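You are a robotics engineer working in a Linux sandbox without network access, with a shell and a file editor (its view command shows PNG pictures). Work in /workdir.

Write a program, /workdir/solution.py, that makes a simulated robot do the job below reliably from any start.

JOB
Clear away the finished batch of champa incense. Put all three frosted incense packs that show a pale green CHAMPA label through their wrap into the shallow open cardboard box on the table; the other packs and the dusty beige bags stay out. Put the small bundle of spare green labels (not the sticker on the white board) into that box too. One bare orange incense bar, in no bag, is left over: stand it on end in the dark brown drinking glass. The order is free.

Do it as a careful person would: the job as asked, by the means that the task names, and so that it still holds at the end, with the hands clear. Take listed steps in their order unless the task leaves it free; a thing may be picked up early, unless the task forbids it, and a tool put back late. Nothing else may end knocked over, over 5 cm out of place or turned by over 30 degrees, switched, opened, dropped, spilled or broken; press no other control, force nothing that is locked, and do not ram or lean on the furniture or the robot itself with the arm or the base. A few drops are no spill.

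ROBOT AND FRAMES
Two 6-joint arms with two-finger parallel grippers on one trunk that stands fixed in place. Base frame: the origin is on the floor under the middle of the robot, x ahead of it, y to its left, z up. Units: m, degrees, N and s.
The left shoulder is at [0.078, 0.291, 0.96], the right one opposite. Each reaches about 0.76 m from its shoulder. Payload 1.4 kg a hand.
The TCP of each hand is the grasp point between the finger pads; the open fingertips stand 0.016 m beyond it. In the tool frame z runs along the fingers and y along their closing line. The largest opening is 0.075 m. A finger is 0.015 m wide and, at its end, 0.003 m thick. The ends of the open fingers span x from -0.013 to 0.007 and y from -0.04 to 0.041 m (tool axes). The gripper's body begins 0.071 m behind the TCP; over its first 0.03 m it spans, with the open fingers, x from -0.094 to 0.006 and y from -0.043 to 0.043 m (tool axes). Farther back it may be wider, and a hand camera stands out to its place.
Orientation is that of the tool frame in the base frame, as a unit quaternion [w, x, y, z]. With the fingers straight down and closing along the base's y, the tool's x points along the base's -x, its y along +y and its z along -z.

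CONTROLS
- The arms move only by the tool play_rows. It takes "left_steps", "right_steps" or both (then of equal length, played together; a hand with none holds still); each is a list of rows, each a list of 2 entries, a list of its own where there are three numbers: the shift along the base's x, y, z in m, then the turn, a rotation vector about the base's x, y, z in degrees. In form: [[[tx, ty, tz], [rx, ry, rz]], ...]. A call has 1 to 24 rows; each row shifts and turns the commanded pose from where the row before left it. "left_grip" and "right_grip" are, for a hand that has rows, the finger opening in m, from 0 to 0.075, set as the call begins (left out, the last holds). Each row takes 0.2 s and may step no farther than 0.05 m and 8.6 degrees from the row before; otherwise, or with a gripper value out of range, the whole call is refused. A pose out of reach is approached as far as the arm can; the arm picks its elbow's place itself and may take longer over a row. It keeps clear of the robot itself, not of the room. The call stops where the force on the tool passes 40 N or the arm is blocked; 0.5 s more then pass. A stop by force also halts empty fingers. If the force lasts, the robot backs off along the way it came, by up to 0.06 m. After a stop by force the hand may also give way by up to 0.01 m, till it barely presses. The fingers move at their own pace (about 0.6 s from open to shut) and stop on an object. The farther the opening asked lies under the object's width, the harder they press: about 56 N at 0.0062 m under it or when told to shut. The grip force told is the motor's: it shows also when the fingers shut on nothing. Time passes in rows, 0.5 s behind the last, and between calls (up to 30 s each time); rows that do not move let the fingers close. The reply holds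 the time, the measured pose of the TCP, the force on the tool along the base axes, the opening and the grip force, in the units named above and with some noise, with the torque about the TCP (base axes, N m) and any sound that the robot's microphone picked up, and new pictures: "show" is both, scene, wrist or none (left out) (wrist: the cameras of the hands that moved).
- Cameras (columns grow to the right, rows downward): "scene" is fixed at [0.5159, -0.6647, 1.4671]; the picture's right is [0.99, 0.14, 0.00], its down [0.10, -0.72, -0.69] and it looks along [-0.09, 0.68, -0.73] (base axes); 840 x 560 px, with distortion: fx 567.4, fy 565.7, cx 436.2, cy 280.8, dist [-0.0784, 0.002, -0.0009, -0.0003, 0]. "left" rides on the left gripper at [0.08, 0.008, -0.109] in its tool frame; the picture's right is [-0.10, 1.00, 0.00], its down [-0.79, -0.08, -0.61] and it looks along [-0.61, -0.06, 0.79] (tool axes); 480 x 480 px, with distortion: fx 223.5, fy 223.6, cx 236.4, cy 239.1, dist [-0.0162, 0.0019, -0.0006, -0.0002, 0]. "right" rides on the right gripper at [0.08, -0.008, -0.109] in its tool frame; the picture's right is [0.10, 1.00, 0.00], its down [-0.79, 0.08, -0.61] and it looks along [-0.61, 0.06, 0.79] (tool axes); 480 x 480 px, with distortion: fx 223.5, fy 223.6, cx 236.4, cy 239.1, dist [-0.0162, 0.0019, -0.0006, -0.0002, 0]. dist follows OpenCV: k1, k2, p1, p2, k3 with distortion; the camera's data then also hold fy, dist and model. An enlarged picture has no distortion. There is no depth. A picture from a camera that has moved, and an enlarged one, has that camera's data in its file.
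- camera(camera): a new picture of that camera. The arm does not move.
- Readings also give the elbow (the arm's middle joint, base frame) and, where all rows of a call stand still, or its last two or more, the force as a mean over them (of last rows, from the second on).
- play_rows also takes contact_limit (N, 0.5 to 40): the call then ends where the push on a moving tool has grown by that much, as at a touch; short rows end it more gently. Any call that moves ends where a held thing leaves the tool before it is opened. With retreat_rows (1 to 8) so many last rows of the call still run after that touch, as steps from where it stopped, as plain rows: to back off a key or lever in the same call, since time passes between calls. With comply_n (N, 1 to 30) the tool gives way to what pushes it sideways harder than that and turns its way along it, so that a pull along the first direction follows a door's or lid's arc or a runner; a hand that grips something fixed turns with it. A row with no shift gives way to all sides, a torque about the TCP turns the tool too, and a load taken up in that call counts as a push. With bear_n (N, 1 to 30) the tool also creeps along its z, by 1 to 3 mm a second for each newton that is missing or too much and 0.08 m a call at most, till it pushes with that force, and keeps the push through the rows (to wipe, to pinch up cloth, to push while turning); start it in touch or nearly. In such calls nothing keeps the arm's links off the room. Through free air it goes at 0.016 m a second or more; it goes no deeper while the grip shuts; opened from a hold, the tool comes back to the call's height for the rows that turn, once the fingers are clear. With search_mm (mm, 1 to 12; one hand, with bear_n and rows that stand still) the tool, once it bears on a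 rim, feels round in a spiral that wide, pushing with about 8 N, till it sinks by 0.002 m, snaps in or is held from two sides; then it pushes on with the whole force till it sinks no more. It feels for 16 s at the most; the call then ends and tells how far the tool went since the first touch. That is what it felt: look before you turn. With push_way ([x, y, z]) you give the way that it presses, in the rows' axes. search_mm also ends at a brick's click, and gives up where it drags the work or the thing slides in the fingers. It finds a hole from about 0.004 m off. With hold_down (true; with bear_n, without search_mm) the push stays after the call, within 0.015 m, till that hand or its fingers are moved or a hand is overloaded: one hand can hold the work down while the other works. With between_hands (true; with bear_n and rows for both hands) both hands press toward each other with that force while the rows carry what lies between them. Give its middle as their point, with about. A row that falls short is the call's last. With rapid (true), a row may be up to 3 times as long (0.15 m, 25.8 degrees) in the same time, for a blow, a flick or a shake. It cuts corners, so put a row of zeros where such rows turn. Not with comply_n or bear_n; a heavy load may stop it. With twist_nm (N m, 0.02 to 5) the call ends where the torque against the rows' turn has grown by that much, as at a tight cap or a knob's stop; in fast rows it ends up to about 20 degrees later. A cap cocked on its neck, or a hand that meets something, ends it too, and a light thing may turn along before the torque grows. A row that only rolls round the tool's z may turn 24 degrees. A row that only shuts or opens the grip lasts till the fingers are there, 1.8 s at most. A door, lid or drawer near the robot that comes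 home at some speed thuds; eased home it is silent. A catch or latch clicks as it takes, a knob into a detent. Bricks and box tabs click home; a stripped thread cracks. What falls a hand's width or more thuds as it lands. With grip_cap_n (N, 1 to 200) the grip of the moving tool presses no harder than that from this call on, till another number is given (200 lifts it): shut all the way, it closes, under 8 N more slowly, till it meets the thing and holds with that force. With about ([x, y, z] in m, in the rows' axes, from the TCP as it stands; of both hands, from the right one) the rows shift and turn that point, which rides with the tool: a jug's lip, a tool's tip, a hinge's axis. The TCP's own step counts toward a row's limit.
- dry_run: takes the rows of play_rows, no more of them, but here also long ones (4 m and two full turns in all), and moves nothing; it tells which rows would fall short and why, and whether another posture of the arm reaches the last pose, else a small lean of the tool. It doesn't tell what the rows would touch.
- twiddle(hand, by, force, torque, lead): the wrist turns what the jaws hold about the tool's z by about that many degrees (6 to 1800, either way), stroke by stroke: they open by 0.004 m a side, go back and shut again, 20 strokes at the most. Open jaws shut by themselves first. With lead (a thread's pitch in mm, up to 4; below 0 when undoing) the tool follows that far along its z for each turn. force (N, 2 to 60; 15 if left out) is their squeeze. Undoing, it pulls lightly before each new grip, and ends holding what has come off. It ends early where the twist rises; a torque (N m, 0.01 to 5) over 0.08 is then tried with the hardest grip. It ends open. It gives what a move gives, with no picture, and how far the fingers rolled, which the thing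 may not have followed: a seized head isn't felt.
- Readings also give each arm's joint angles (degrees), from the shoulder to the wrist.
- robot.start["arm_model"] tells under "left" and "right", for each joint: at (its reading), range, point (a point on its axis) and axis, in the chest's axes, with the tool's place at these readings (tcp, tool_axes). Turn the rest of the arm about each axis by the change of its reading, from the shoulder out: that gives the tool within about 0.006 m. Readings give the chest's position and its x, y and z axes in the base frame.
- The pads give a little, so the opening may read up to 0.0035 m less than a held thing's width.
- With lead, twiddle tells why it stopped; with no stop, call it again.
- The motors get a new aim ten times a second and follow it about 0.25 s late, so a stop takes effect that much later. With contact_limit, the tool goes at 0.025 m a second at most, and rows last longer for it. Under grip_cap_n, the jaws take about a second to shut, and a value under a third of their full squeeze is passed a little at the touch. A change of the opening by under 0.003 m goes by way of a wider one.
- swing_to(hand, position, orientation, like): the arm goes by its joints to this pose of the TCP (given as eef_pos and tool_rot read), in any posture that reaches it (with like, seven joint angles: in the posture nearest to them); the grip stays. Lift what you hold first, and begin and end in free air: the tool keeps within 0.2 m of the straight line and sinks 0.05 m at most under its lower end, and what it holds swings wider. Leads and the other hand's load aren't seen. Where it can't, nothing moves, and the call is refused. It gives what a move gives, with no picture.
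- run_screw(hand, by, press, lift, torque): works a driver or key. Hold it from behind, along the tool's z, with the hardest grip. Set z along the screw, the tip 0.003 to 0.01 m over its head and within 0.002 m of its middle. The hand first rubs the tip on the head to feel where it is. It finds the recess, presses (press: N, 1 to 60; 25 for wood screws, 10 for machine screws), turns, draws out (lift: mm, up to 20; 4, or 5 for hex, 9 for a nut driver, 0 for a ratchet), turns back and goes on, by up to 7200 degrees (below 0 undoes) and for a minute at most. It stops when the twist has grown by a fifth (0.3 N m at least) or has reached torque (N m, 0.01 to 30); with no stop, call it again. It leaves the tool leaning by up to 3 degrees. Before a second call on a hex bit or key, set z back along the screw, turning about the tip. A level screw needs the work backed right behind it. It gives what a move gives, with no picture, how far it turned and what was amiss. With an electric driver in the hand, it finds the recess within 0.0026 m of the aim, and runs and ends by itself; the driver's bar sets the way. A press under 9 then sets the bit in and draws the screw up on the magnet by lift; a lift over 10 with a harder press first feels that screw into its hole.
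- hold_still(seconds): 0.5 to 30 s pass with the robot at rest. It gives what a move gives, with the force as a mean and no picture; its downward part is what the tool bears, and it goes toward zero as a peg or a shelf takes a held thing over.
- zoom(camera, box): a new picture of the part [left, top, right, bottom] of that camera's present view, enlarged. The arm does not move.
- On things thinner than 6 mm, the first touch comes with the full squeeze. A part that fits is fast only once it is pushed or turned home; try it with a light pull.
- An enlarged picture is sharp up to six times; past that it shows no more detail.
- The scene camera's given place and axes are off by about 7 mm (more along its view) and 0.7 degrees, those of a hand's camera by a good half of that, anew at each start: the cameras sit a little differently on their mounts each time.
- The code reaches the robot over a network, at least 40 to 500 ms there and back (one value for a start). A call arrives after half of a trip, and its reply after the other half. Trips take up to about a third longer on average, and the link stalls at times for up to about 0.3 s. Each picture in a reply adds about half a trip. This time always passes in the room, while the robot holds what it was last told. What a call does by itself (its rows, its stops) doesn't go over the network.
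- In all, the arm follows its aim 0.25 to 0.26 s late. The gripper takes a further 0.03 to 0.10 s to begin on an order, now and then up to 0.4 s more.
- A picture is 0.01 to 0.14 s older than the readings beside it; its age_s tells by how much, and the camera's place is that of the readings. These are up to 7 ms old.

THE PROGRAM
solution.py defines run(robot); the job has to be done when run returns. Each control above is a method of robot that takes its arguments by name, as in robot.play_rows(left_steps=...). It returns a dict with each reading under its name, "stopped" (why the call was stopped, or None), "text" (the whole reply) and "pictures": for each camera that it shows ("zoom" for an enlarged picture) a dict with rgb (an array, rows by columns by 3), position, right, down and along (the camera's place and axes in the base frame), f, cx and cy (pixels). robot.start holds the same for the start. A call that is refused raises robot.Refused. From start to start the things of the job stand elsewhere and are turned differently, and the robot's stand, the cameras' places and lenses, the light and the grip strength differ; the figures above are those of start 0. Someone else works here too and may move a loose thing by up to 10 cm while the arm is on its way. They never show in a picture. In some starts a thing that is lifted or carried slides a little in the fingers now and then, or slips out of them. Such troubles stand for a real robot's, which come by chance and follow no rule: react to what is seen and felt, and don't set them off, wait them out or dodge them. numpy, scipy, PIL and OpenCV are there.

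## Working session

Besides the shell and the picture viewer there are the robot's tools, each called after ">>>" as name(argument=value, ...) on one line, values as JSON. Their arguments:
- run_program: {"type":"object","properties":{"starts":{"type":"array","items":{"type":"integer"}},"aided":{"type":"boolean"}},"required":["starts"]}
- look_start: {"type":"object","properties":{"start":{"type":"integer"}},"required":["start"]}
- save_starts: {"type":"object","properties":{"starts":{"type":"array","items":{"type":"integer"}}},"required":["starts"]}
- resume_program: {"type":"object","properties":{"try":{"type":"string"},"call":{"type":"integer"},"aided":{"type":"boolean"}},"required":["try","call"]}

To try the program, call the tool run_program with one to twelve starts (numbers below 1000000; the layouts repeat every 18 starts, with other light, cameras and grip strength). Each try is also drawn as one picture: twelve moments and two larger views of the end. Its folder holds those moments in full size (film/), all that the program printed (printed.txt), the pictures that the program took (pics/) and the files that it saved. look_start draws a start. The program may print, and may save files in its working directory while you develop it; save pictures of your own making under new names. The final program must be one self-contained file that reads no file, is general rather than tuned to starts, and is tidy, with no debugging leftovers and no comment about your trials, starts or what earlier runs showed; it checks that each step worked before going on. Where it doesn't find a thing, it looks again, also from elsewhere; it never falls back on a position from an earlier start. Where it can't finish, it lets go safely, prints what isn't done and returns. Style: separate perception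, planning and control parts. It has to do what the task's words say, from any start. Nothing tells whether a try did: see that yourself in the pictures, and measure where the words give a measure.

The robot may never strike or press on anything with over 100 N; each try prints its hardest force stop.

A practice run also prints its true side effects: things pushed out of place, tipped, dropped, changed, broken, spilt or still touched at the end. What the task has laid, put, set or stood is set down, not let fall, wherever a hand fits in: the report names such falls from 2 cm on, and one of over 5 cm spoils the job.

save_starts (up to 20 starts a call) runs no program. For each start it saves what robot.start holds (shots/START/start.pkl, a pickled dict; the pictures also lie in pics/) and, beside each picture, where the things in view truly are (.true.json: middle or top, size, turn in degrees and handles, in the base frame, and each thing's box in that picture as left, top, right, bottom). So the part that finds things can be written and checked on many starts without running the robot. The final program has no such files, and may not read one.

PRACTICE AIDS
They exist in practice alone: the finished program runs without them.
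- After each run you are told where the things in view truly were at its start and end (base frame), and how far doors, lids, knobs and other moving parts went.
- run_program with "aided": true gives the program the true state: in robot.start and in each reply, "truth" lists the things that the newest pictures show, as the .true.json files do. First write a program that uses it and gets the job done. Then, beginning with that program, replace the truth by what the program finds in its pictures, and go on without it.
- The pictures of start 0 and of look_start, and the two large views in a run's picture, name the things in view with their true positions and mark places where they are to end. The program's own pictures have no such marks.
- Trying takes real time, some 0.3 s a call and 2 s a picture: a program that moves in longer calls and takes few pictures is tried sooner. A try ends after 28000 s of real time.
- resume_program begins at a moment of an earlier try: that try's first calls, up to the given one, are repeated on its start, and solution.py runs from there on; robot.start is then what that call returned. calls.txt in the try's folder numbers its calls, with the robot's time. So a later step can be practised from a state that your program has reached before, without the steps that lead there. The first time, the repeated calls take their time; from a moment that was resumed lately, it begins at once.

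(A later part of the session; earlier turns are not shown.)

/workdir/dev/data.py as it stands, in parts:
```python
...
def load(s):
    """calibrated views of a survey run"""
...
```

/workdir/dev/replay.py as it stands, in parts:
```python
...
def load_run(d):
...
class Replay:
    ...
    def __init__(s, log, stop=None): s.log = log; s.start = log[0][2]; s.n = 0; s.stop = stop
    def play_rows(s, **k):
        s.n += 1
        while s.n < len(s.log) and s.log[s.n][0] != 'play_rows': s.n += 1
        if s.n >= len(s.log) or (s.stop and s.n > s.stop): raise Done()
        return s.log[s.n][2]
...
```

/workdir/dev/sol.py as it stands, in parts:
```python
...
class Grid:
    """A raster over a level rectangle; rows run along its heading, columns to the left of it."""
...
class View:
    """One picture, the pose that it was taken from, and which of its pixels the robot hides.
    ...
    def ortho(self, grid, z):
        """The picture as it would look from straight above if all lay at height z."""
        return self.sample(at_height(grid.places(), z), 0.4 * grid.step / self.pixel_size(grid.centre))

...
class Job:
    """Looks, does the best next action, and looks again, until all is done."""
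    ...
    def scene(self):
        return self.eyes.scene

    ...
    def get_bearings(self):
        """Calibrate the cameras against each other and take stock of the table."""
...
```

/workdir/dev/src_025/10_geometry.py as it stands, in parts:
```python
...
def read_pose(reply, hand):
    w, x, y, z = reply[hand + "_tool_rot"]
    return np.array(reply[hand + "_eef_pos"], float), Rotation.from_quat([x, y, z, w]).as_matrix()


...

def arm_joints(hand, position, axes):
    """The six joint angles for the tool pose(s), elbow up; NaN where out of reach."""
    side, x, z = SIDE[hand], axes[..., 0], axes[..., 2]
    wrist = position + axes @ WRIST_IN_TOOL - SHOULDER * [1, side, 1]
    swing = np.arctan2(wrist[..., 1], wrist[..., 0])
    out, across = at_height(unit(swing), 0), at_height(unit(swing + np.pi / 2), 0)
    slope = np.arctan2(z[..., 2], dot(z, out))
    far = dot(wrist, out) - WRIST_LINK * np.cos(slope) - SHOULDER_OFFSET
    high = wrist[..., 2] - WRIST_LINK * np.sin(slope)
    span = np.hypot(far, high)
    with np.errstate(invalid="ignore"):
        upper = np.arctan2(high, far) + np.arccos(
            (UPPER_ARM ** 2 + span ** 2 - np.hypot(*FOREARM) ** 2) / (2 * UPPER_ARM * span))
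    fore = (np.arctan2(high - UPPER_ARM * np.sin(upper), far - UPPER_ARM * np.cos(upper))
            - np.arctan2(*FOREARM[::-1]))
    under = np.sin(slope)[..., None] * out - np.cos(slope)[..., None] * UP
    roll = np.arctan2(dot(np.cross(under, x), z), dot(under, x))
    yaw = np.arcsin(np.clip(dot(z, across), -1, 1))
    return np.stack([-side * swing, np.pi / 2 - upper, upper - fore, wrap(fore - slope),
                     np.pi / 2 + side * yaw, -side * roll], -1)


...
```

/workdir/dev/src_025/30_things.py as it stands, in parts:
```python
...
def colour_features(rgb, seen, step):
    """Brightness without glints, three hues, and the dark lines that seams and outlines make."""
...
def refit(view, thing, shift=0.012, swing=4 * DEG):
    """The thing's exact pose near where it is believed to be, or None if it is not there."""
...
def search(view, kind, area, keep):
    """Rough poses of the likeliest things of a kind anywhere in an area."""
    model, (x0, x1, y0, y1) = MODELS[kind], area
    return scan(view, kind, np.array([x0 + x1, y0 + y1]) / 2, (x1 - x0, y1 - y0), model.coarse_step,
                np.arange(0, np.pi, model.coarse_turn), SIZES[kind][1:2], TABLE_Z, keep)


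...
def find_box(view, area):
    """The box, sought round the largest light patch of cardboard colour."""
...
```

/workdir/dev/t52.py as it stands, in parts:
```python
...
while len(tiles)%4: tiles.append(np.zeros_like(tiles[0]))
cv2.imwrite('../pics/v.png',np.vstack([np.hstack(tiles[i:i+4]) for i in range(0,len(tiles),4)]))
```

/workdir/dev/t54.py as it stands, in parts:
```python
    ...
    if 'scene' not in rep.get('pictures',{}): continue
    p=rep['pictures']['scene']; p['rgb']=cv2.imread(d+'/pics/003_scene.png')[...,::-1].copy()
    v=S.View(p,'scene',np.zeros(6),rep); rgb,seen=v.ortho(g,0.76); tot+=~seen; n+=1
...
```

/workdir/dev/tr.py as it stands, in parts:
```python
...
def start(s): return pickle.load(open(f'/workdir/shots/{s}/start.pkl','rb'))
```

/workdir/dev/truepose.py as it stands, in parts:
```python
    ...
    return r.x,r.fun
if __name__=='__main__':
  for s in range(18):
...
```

View /workdir/pics/s204.png

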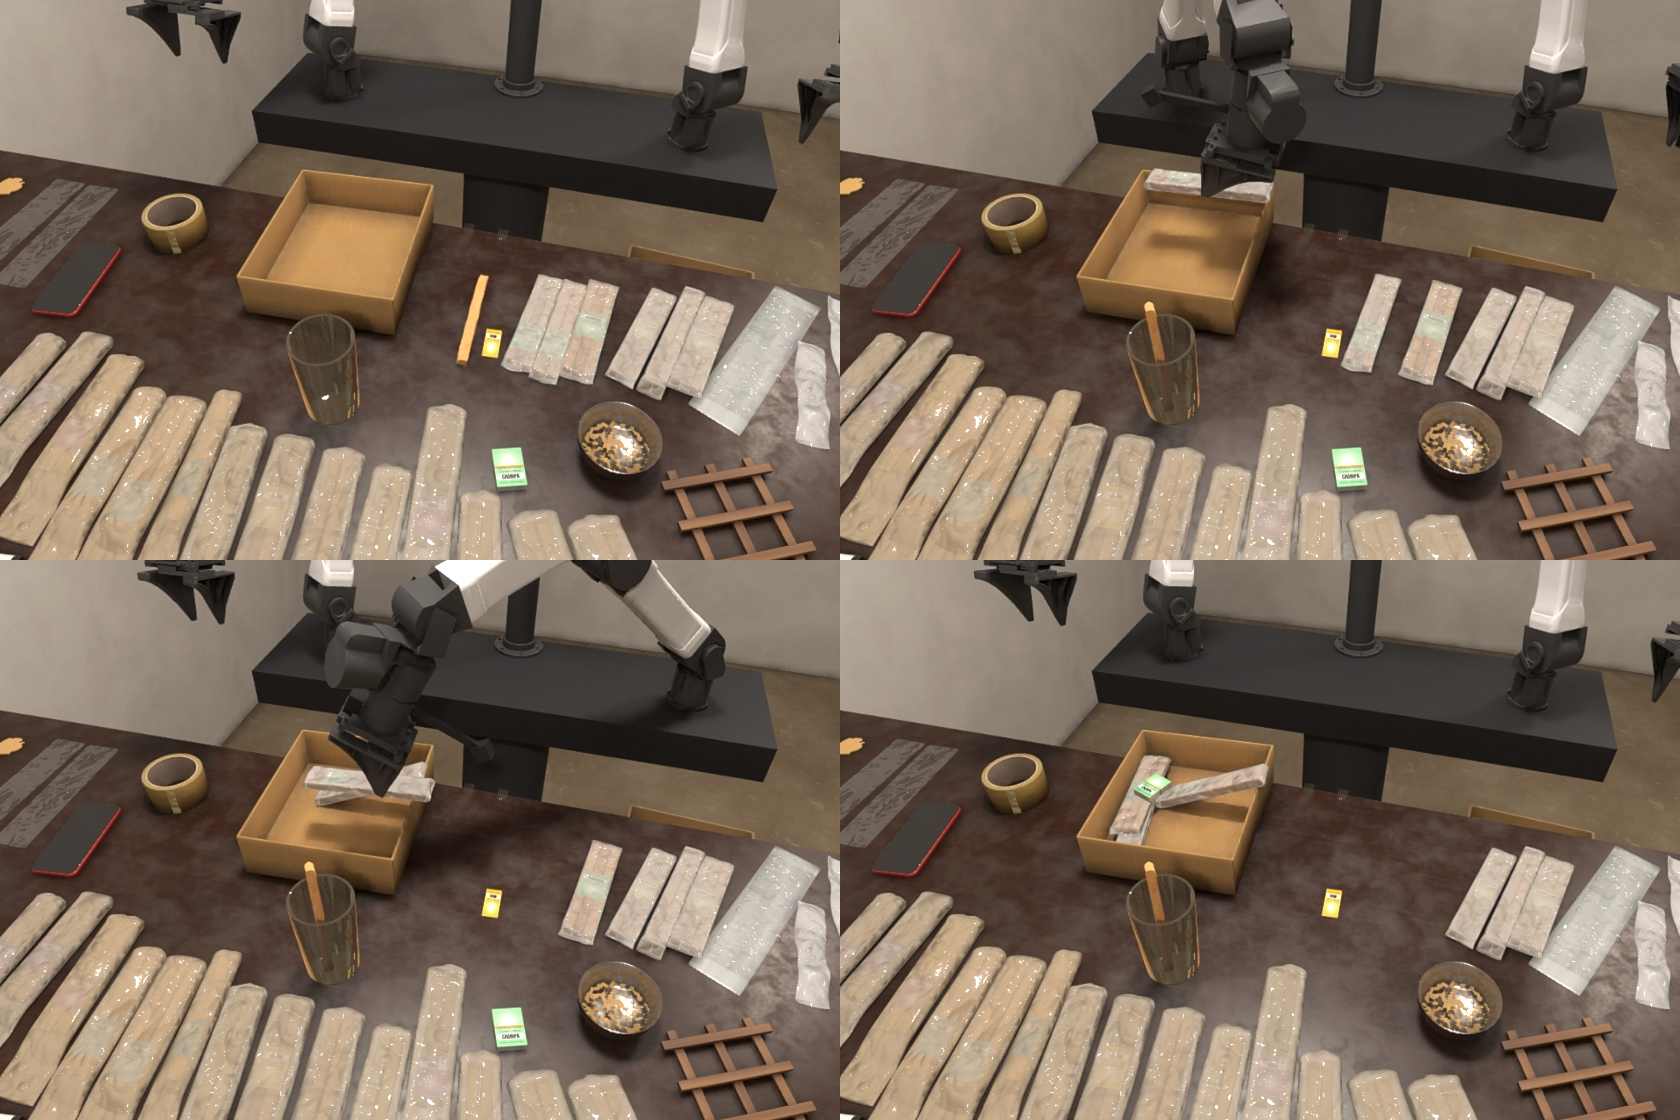

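```bash
cd /workdir/src; sed -n '87,111p;328,338p' 30_things.py; cat ../dev/short.py; cd ../dev; cat > t60.py <<'EOF'
import json, cv2, glob, numpy as np, sol as S
from replay import *
np.set_printoptions(precision=3,suppress=True)
park=load_run('022_start152')[3][2]
def pic(f):
    p=json.load(open(f[:-4]+'.json')); p['rgb']=cv2.imread(f)[...,::-1].copy(); return p
if __name__=='__main__':
  tiles=[]
  for d in sorted(glob.glob('../runs/02[45]_start*')):
    v=S.View(pic(d+'/pics/003_scene.png'),'scene',np.zeros(6),park)
    area=(0.2,0.8,-0.45,0.4); b=S.find_box(v,area); r=S.search(v,'box',area,1)[0]
    q=S.refit(v,S.replace(r,heading=r.heading+np.pi/2),0.03)
    f=lambda t:t and f'{t.centre} {np.degrees(t.heading):4.0f} {t.score:.2f}'
    print(d[-3:],f(b),'| rough',f(r),'| quarter',f(q))
    if d[-3:] in('204','186','202'):
        g=S.Grid(r.centre,(0.4,0.4),0.0015,r.heading); rgb,seen=v.ortho(g,0.82); F=S.colour_features(rgb,seen,0.0015)
        tiles.append(np.vstack([rgb[...,::-1],np.dstack([F['rim']*255]*3)]))
  cv2.imwrite('../pics/v.png',cv2.resize(np.hstack(tiles),None,fx=1.6,fy=1.6))
EOF
python t60.py
```

```text
def colour_features(rgb, seen, step):
    """Brightness without glints, three hues, and the dark lines that seams and outlines make."""
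    logs = log_colour(rgb)
    red, green, blue = np.moveaxis(logs, -1, 0)

    def disc(diameter):
        return cv2.getStructuringElement(cv2.MORPH_ELLIPSE, (max(3, int(diameter / step) | 1),) * 2)

    light = logs.mean(2)
    calm = cv2.morphologyEx(light, cv2.MORPH_OPEN, disc(0.005))
    seam = np.clip(cv2.dilate(np.where(seen, calm, 0), disc(0.007)) - light - 0.03, 0, 0.12) / 0.12
    ridge = cv2.morphologyEx(light, cv2.MORPH_TOPHAT, disc(0.012))
    rim = np.tanh(ridge / 0.15) * np.clip((red - blue) / 0.45, 0, 1)
    return {"light": light, "calm": calm, "green": green - red, "warm": red - blue,
            "yellow": green - blue, "orange": red + 1.5 * (red - blue), "seam": seam, "rim": rim}


def average(parts, default):
    return np.mean([np.nan_to_num(part, nan=default) for part in parts], 0)


def pieces(half, count):
    limits = np.linspace(-half, half, count + 1)
    return list(zip(limits, limits[1:]))

def find_box(view, area):
    """The box, sought round the largest light patch of cardboard colour."""
    grid = Grid.over(area, 0.005)
    rgb, seen = view.ortho(grid, TABLE_Z + SIZES["box"][2])
    logs = log_colour(rgb)
    cardboard = seen * (logs[..., 0] - logs[..., 2] > 0.5) * rgb[..., 0]
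    middle = cv2.GaussianBlur(cardboard, (0, 0), 0.07 / grid.step, borderType=cv2.BORDER_CONSTANT)
    rough = search(view, "box", around(grid.place(np.unravel_index(middle.argmax(), grid.shape)), 0.11), 1)
    box = refit(view, rough[0]) if rough else None
    return box if box and box.score > MODELS["box"].sure else None

Job.MOST_SETBACKS = 4
Job.MOST_ACTIONS = 15
183 [ 0.399 -0.204]   -1 0.75 | rough [ 0.399 -0.205]    0 0.57 | quarter [ 0.381 -0.185]   89 0.41
184 [ 0.355 -0.157]   86 0.74 | rough [ 0.357 -0.158]   86 0.59 | quarter [ 0.379 -0.142]   -4 0.44
186 [ 0.378 -0.192]    4 0.83 | rough [ 0.378 -0.19 ]    4 0.72 | quarter [ 0.361 -0.214]  -86 0.47
188 [ 0.432 -0.152]  -19 0.68 | rough [ 0.433 -0.152]  -20 0.52 | quarter [ 0.422 -0.127]   71 0.43
203 [ 0.461 -0.172]  -80 0.78 | rough [ 0.46  -0.173]  -80 0.66 | quarter [ 0.483 -0.186]   10 0.45
205 None | rough [ 0.4   -0.214]  -70 0.41 | quarter None
198 [ 0.403 -0.238]   71 0.59 | rough [ 0.404 -0.237]   70 0.63 | quarter [ 0.389 -0.214]  -20 0.45
199 [ 0.368 -0.166]    8 0.87 | rough [ 0.368 -0.165]    8 0.77 | quarter [ 0.346 -0.148]  -82 0.47
200 [ 0.37  -0.161]   75 0.55 | rough [ 0.373 -0.161]   76 0.42 | quarter [ 0.388 -0.184]  -15 0.42
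201 [ 0.407 -0.218]    0 0.71 | rough [ 0.406 -0.218]    0 0.56 | quarter [ 0.388 -0.198]  -90 0.44
202 [ 0.359 -0.146]   86 0.72 | rough [ 0.359 -0.145]   84 0.49 | quarter [ 0.377 -0.166]   -5 0.45
204 [ 0.367 -0.18 ]    4 0.68 | rough [ 0.367 -0.178]    4 0.49 | quarter [ 0.348 -0.159]  -86 0.44
206 None | rough [ 0.423 -0.155]  -18 0.36 | quarter None
207 [ 0.45 -0.28]    1 0.74 | rough [ 0.449 -0.28 ]    0 0.61 | quarter [ 0.432 -0.261]  -90 0.42
208 None | rough [ 0.347 -0.093]   12 0.36 | quarter None
209 [ 0.356 -0.163]  -10 0.61 | rough [ 0.355 -0.163]  -10 0.46 | quarter [ 0.342 -0.14 ]   80 0.42
221 [ 0.466 -0.166]  -81 0.77 | rough [ 0.466 -0.167]  -82 0.56 | quarter [ 0.449 -0.191]    9 0.43
223 [ 0.387 -0.265]  -70 0.80 | rough [ 0.386 -0.265]  -70 0.60 | quarter [ 0.398 -0.241]   20 0.42[ WARN:0@28.427] global loadsave.cpp:1063 imwrite_ Unsupported depth image for selected encoder is fallbacked to CV_8U.
```

View /workdir/pics/v.png

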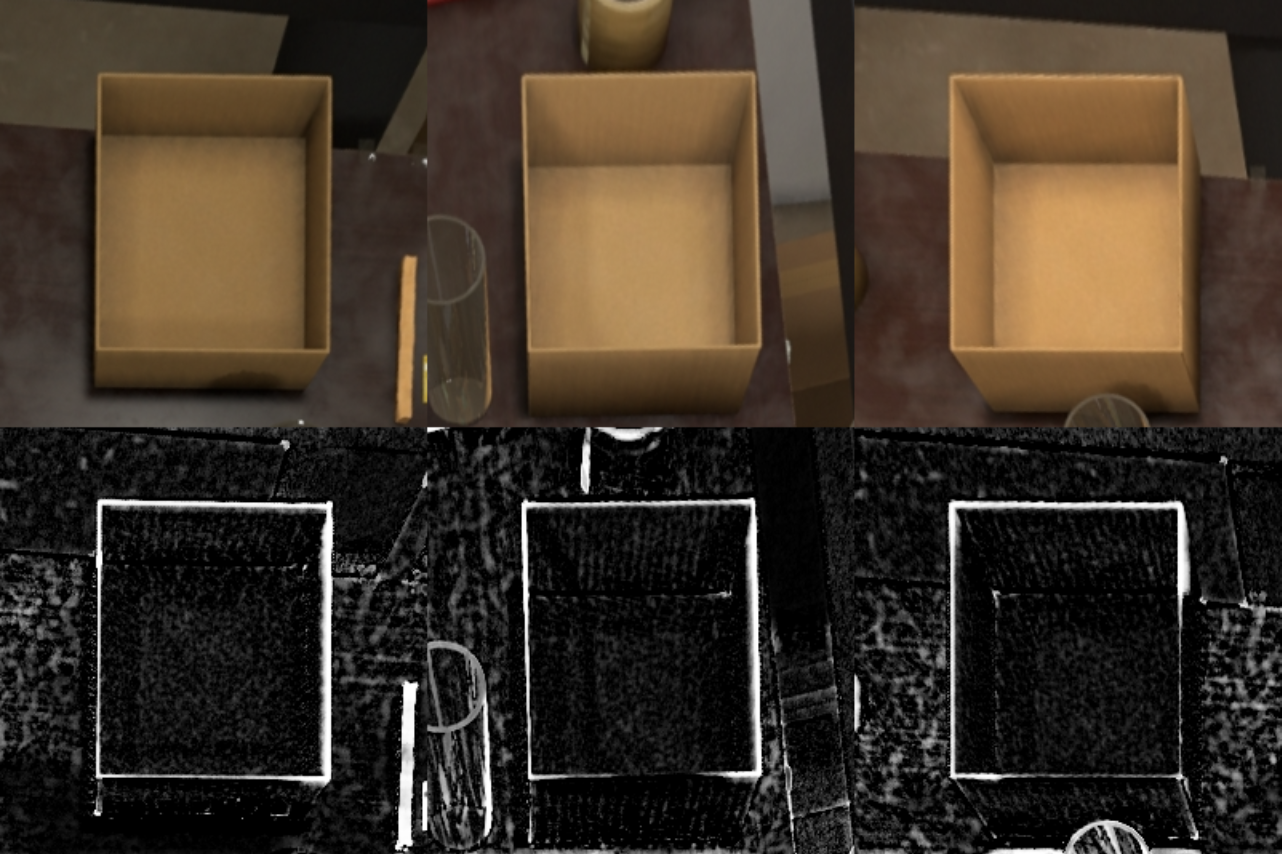

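```bash
cd /workdir/dev; cat > rebuild.py <<'EOF'
# rebuilds the first looks of a final-build run from its pictures
import json, cv2, glob, sys, pickle, os, numpy as np, sol as S
from scipy.spatial.transform import Rotation as Rot
from replay import *
REF=[r for _,_,r in load_run('022_start152')[:4]]
def pic(f):
    p=json.load(open(f[:-4]+'.json')); p['rgb']=cv2.imread(f)[...,::-1].copy(); return p
def campose(p): return np.array(p['position']),np.array([p['right'],p['down'],p['along']]).T
def reply(d,n,base,mount):
    r=dict(base); r['pictures']={os.path.basename(f)[4:-4]:pic(f) for f in glob.glob(f'{d}/pics/{n:03d}_*.png')}
    for h in S.HANDS:
        if h in r['pictures']:
            p0,R0=S.read_pose(mount,h); c0,C0=campose(mount['pictures'][h]); c,C=campose(r['pictures'][h])
            Q=Rot.from_matrix(C@C0.T).as_matrix()
            r[h+'_eef_pos']=(c+Q@(p0-c0)).tolist(); r[h+'_tool_rot']=np.roll(Rot.from_matrix(Q@R0).as_quat(),1).tolist()
    return r
def start_of(d): return pickle.load(open(f'../shots/{int(d.split("start")[1])%18}/start.pkl','rb'))
def first_log(d):
    st=start_of(d)
    return [('play_rows',{},reply(d,n,REF[n] if n else st,st)) for n in range(4)]
if __name__=='__main__':
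    np.set_printoptions(precision=3,suppress=True)
    for d in sorted(glob.glob(sys.argv[2]))[int(sys.argv[1])::2]:
        job=S.Job(Replay(first_log(d))); job.get_bearings(); b=job.scene.box; v=job.scene.overview
        pickle.dump((job.eyes.errors,job.scene.edge),open(d+'/cal.pkl','wb'))
        o=S.find_box(v,(job.scene.edge,0.8,-0.45,0.4)); f=lambda t:t and f'{t.centre} {np.degrees(t.heading):4.0f} {t.score:.2f}'
        print(d[-3:],f(b),'| scene only',f(o),'| rough',f(S.search(v,'box',(0.2,0.8,-0.45,0.4),1)[0]),flush=True)
EOF
export OMP_NUM_THREADS=1; (python rebuild.py 0 '../runs/02[45]_start*' > o0.txt 2>&1 & python rebuild.py 1 '../runs/02[45]_start*' > o1.txt 2>&1; wait); cat o0.txt o1.txt | sort; grep -n "def arm_spheres" -A22 ../src/10_geometry.py; grep -n "class Registration" -A75 ../src/20_views.py
```

```text
183 [ 0.403 -0.205]   -1 0.64 | scene only [ 0.403 -0.205]   -1 0.64 | rough [ 0.404 -0.204]    0 0.51
184 [ 0.352 -0.152]   85 0.73 | scene only [ 0.352 -0.152]   85 0.73 | rough [ 0.354 -0.152]   84 0.60
186 [ 0.383 -0.182]    4 0.73 | scene only [ 0.383 -0.182]    4 0.73 | rough [ 0.384 -0.181]    4 0.61
188 [ 0.418 -0.17 ]  -19 0.69 | scene only [ 0.418 -0.17 ]  -19 0.69 | rough [ 0.417 -0.17 ]  -20 0.54
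198 [ 0.401 -0.221]   70 0.70 | scene only [ 0.401 -0.221]   70 0.70 | rough [ 0.4   -0.221]   70 0.63
199 [ 0.386 -0.156]    7 0.76 | scene only [ 0.386 -0.156]    7 0.76 | rough [ 0.386 -0.156]    8 0.68
200 [ 0.364 -0.153]   76 0.57 | scene only [ 0.364 -0.153]   76 0.57 | rough [ 0.367 -0.155]   76 0.44
201 [ 0.402 -0.203]    0 0.66 | scene only [ 0.402 -0.203]    0 0.66 | rough [ 0.402 -0.201]    0 0.56
202 [ 0.358 -0.147]   85 0.67 | scene only [ 0.358 -0.147]   85 0.67 | rough [ 0.36  -0.146]   84 0.43
203 [ 0.468 -0.164]  -80 0.78 | scene only [ 0.468 -0.164]  -80 0.78 | rough [ 0.47  -0.164]  -80 0.65
204 [ 0.365 -0.157]  -85 0.51 | scene only None | rough [ 0.388 -0.177]    4 0.43
205 [ 0.389 -0.249]  -72 0.67 | scene only [ 0.389 -0.249]  -72 0.67 | rough [ 0.39  -0.248]  -72 0.47
206 [ 0.412 -0.162]  -19 0.55 | scene only [ 0.412 -0.162]  -19 0.55 | rough [ 0.413 -0.159]  -20 0.44
207 [ 0.456 -0.268]    1 0.70 | scene only [ 0.456 -0.268]    1 0.70 | rough [ 0.456 -0.267]    0 0.56
208 [ 0.327 -0.124]   11 0.60 | scene only [ 0.327 -0.124]   11 0.60 | rough [ 0.328 -0.124]   12 0.48
209 [ 0.354 -0.162]  -10 0.59 | scene only [ 0.354 -0.162]  -10 0.59 | rough [ 0.355 -0.161]  -10 0.49
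221 [ 0.461 -0.169]  -80 0.71 | scene only [ 0.461 -0.169]  -80 0.71 | rough [ 0.461 -0.17 ]  -80 0.57
223 [ 0.395 -0.246]  -71 0.72 | scene only [ 0.395 -0.246]  -71 0.72 | rough [ 0.395 -0.246]  -70 0.56
125:def arm_spheres(reply, hand):
126-    """Spheres (x, y, z, radius) that enclose an arm and its hand as they now stand."""
127-    position, axes = read_pose(reply, hand)
128-    shoulder = SHOULDER * [1, SIDE[hand], 1]
129-    elbow = np.array(reply[hand + "_elbow"])
130-    reach = reply[hand + "_grip_width"] / 2
131-    in_tool = [(-0.044, 0, -0.24, 0.07), (-0.044, 0, -0.166, 0.1), (-0.044, 0, -0.1, 0.078),
132-               (0.03, 0, -0.122, 0.026), (0.06, 0, -0.122, 0.026), (*HAND_CAMERA, 0.032)]
133-    for side in (-1, 1):
134-        in_tool += [(-0.002, side * (reach + 0.003), 0.004, 0.016),
135-                    (-0.013, side * (reach + 0.006), -0.02, 0.026),
136-                    (-0.016, side * (reach + 0.011), -0.052, 0.032),
137-                    (-0.066, side * (reach + 0.011), -0.062, 0.036)]
138-    spheres = np.array(in_tool)
139-    spheres[:, :3] = position + spheres[:, :3] @ axes.T
140-    links = np.vstack([between(shoulder, elbow, 6), between(elbow, spheres[0, :3], 7)])
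141-    return np.vstack([spheres, np.c_[links, np.full(len(links), 0.075)]])
142-
143-
155:class Registration:
156-    """Finds the cameras' true poses by matching hand pictures of the table with scene pictures."""
157-
158-    THINGS_Z = TABLE_Z + 0.009
159-    SCENE_SPREAD = np.array([0.6 * DEG] * 3 + [0.007] * 3)
160-    ARM_SPREAD = np.array([1.2, 2.5, 2.5, 3.5, 2.0, 3.5]) * DEG
161-    POSTURE_SPREAD = np.array([0.3, 0.35, 0.4, 0.8, 0.6, 0.5]) * DEG
162-    TOOL_SPREAD = 0.009
163-    # From coarse to fine: the raster's step, a patch's size, how far it is sought, a match's doubt.
164-    LEVELS = ((0.004, 0.09, 0.1, 0.008), (0.003, 0.07, 0.03, 0.004),
165-              (0.002, 0.05, 0.012, 0.002), (0.002, 0.05, 0.008, 0.0012))
166-
167-    def __init__(self):
168-        self.errors = {camera: np.zeros(6) for camera in CAMERAS}
169-        self.matches = {}                    # hand view -> (scene view, both views' rays, which are bare)
170-
171-    def calibrate(self, scene, views):
172-        """Find the errors of all three cameras from a scene picture and hand pictures."""
173-        for *level, slack in self.LEVELS:
174-            for view in views:
175-                self._match_all(scene, view, *level)
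176-            self._solve_all(scene, views, slack)
177-
178-    def locate(self, scene, view):
179-        """Find the error of one hand picture against the scene camera; a sure one improves its arm's."""
180-        usual, spread = self.errors[view.camera], 3 * self.POSTURE_SPREAD
181-        for *level, slack in self.LEVELS[1:2] + self.LEVELS[1:]:
182-            self._match_all(scene, view, *level)
183-
184-            def residuals(scaled):
185-                return np.r_[scaled, self._strain(view, scene.error, usual + scaled * spread, slack)]
186-
187-            view.error = usual + spread * least_squares(residuals, (view.error - usual) / spread, max_nfev=30).x
188-        support = self._support(view)
189-        if support < 10:
190-            view.error = usual
191-        elif support >= 25:
192-            self.errors[view.camera] = (usual + view.error) / 2
193-        return support
194-
195-    def _match_all(self, scene, view, step, patch, reach):
196-        kinds = (False, True) if reach < 0.02 else (False,)
197-        found = [self._match(scene, view, step, patch, reach, bare) for bare in kinds]
198-        self.matches[view] = (scene, *(np.concatenate(part) for part in zip(*found)))
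199-
200-    def _match(self, scene, view, step, patch, reach, bare):
201-        grid, z = Grid(view.tool[0], (0.9, 1.0), step), TABLE_Z if bare else self.THINGS_Z
202-        (fixed, fixed_seen), (moving, moving_seen) = (texture(v, grid, z, bare) for v in (scene, view))
203-        half, search = int(patch / step / 2), int(reach / step)
204-        origin = view.pose()[0]
205-        found = []
206-        for i, j in itertools.product(*(range(half + search, n - half - search, half) for n in grid.shape)):
207-            box = np.s_[i - half:i + half + 1, j - half:j + half + 1]
208-            oblique = np.linalg.norm(grid.place((i, j)) - origin[:2]) / (origin[2] - TABLE_Z)
209-            if oblique > 1.9 or min(moving_seen[box].mean(), fixed_seen[box].mean()) < 0.55:
210-                continue
211-            around = fixed[i - half - search:i + half + search + 1, j - half - search:j + half + search + 1]
212-            scores = cv2.matchTemplate(around, moving[box], cv2.TM_CCOEFF_NORMED)
213-            peak = np.unravel_index(scores.argmax(), scores.shape)
214-            if scores[peak] > 0.4 and all(0 < p < 2 * search for p in peak):
215-                found.append((i, j, *(refine_peak(scores, peak) - search)))
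216-        found = np.array(found).reshape(-1, 4)
217-        if search * step > 0.05 and len(found):
218-            found = found[self._consensus(found, 0.012 / step)]
219-        places = grid.place(found[:, :2] + found[:, 2:]), grid.place(found[:, :2])
220-        rays = [(at_height(p, z) - v.pose()[0]) @ v.pose()[1] for p, v in zip(places, (scene, view))]
221-        return (*rays, np.full(len(found), bare))
222-
223-    @staticmethod
224-    def _consensus(found, tolerance):
225-        """The matches that agree with the best-supported smooth field of shifts."""
226-        random = np.random.default_rng(0)
227-        basis = np.c_[found[:, :2] - found[:, :2].mean(0), np.ones(len(found))]
228-        best = np.zeros(len(found), bool)
229-        for _ in range(600):
230-            some = random.integers(len(found), size=3)
```

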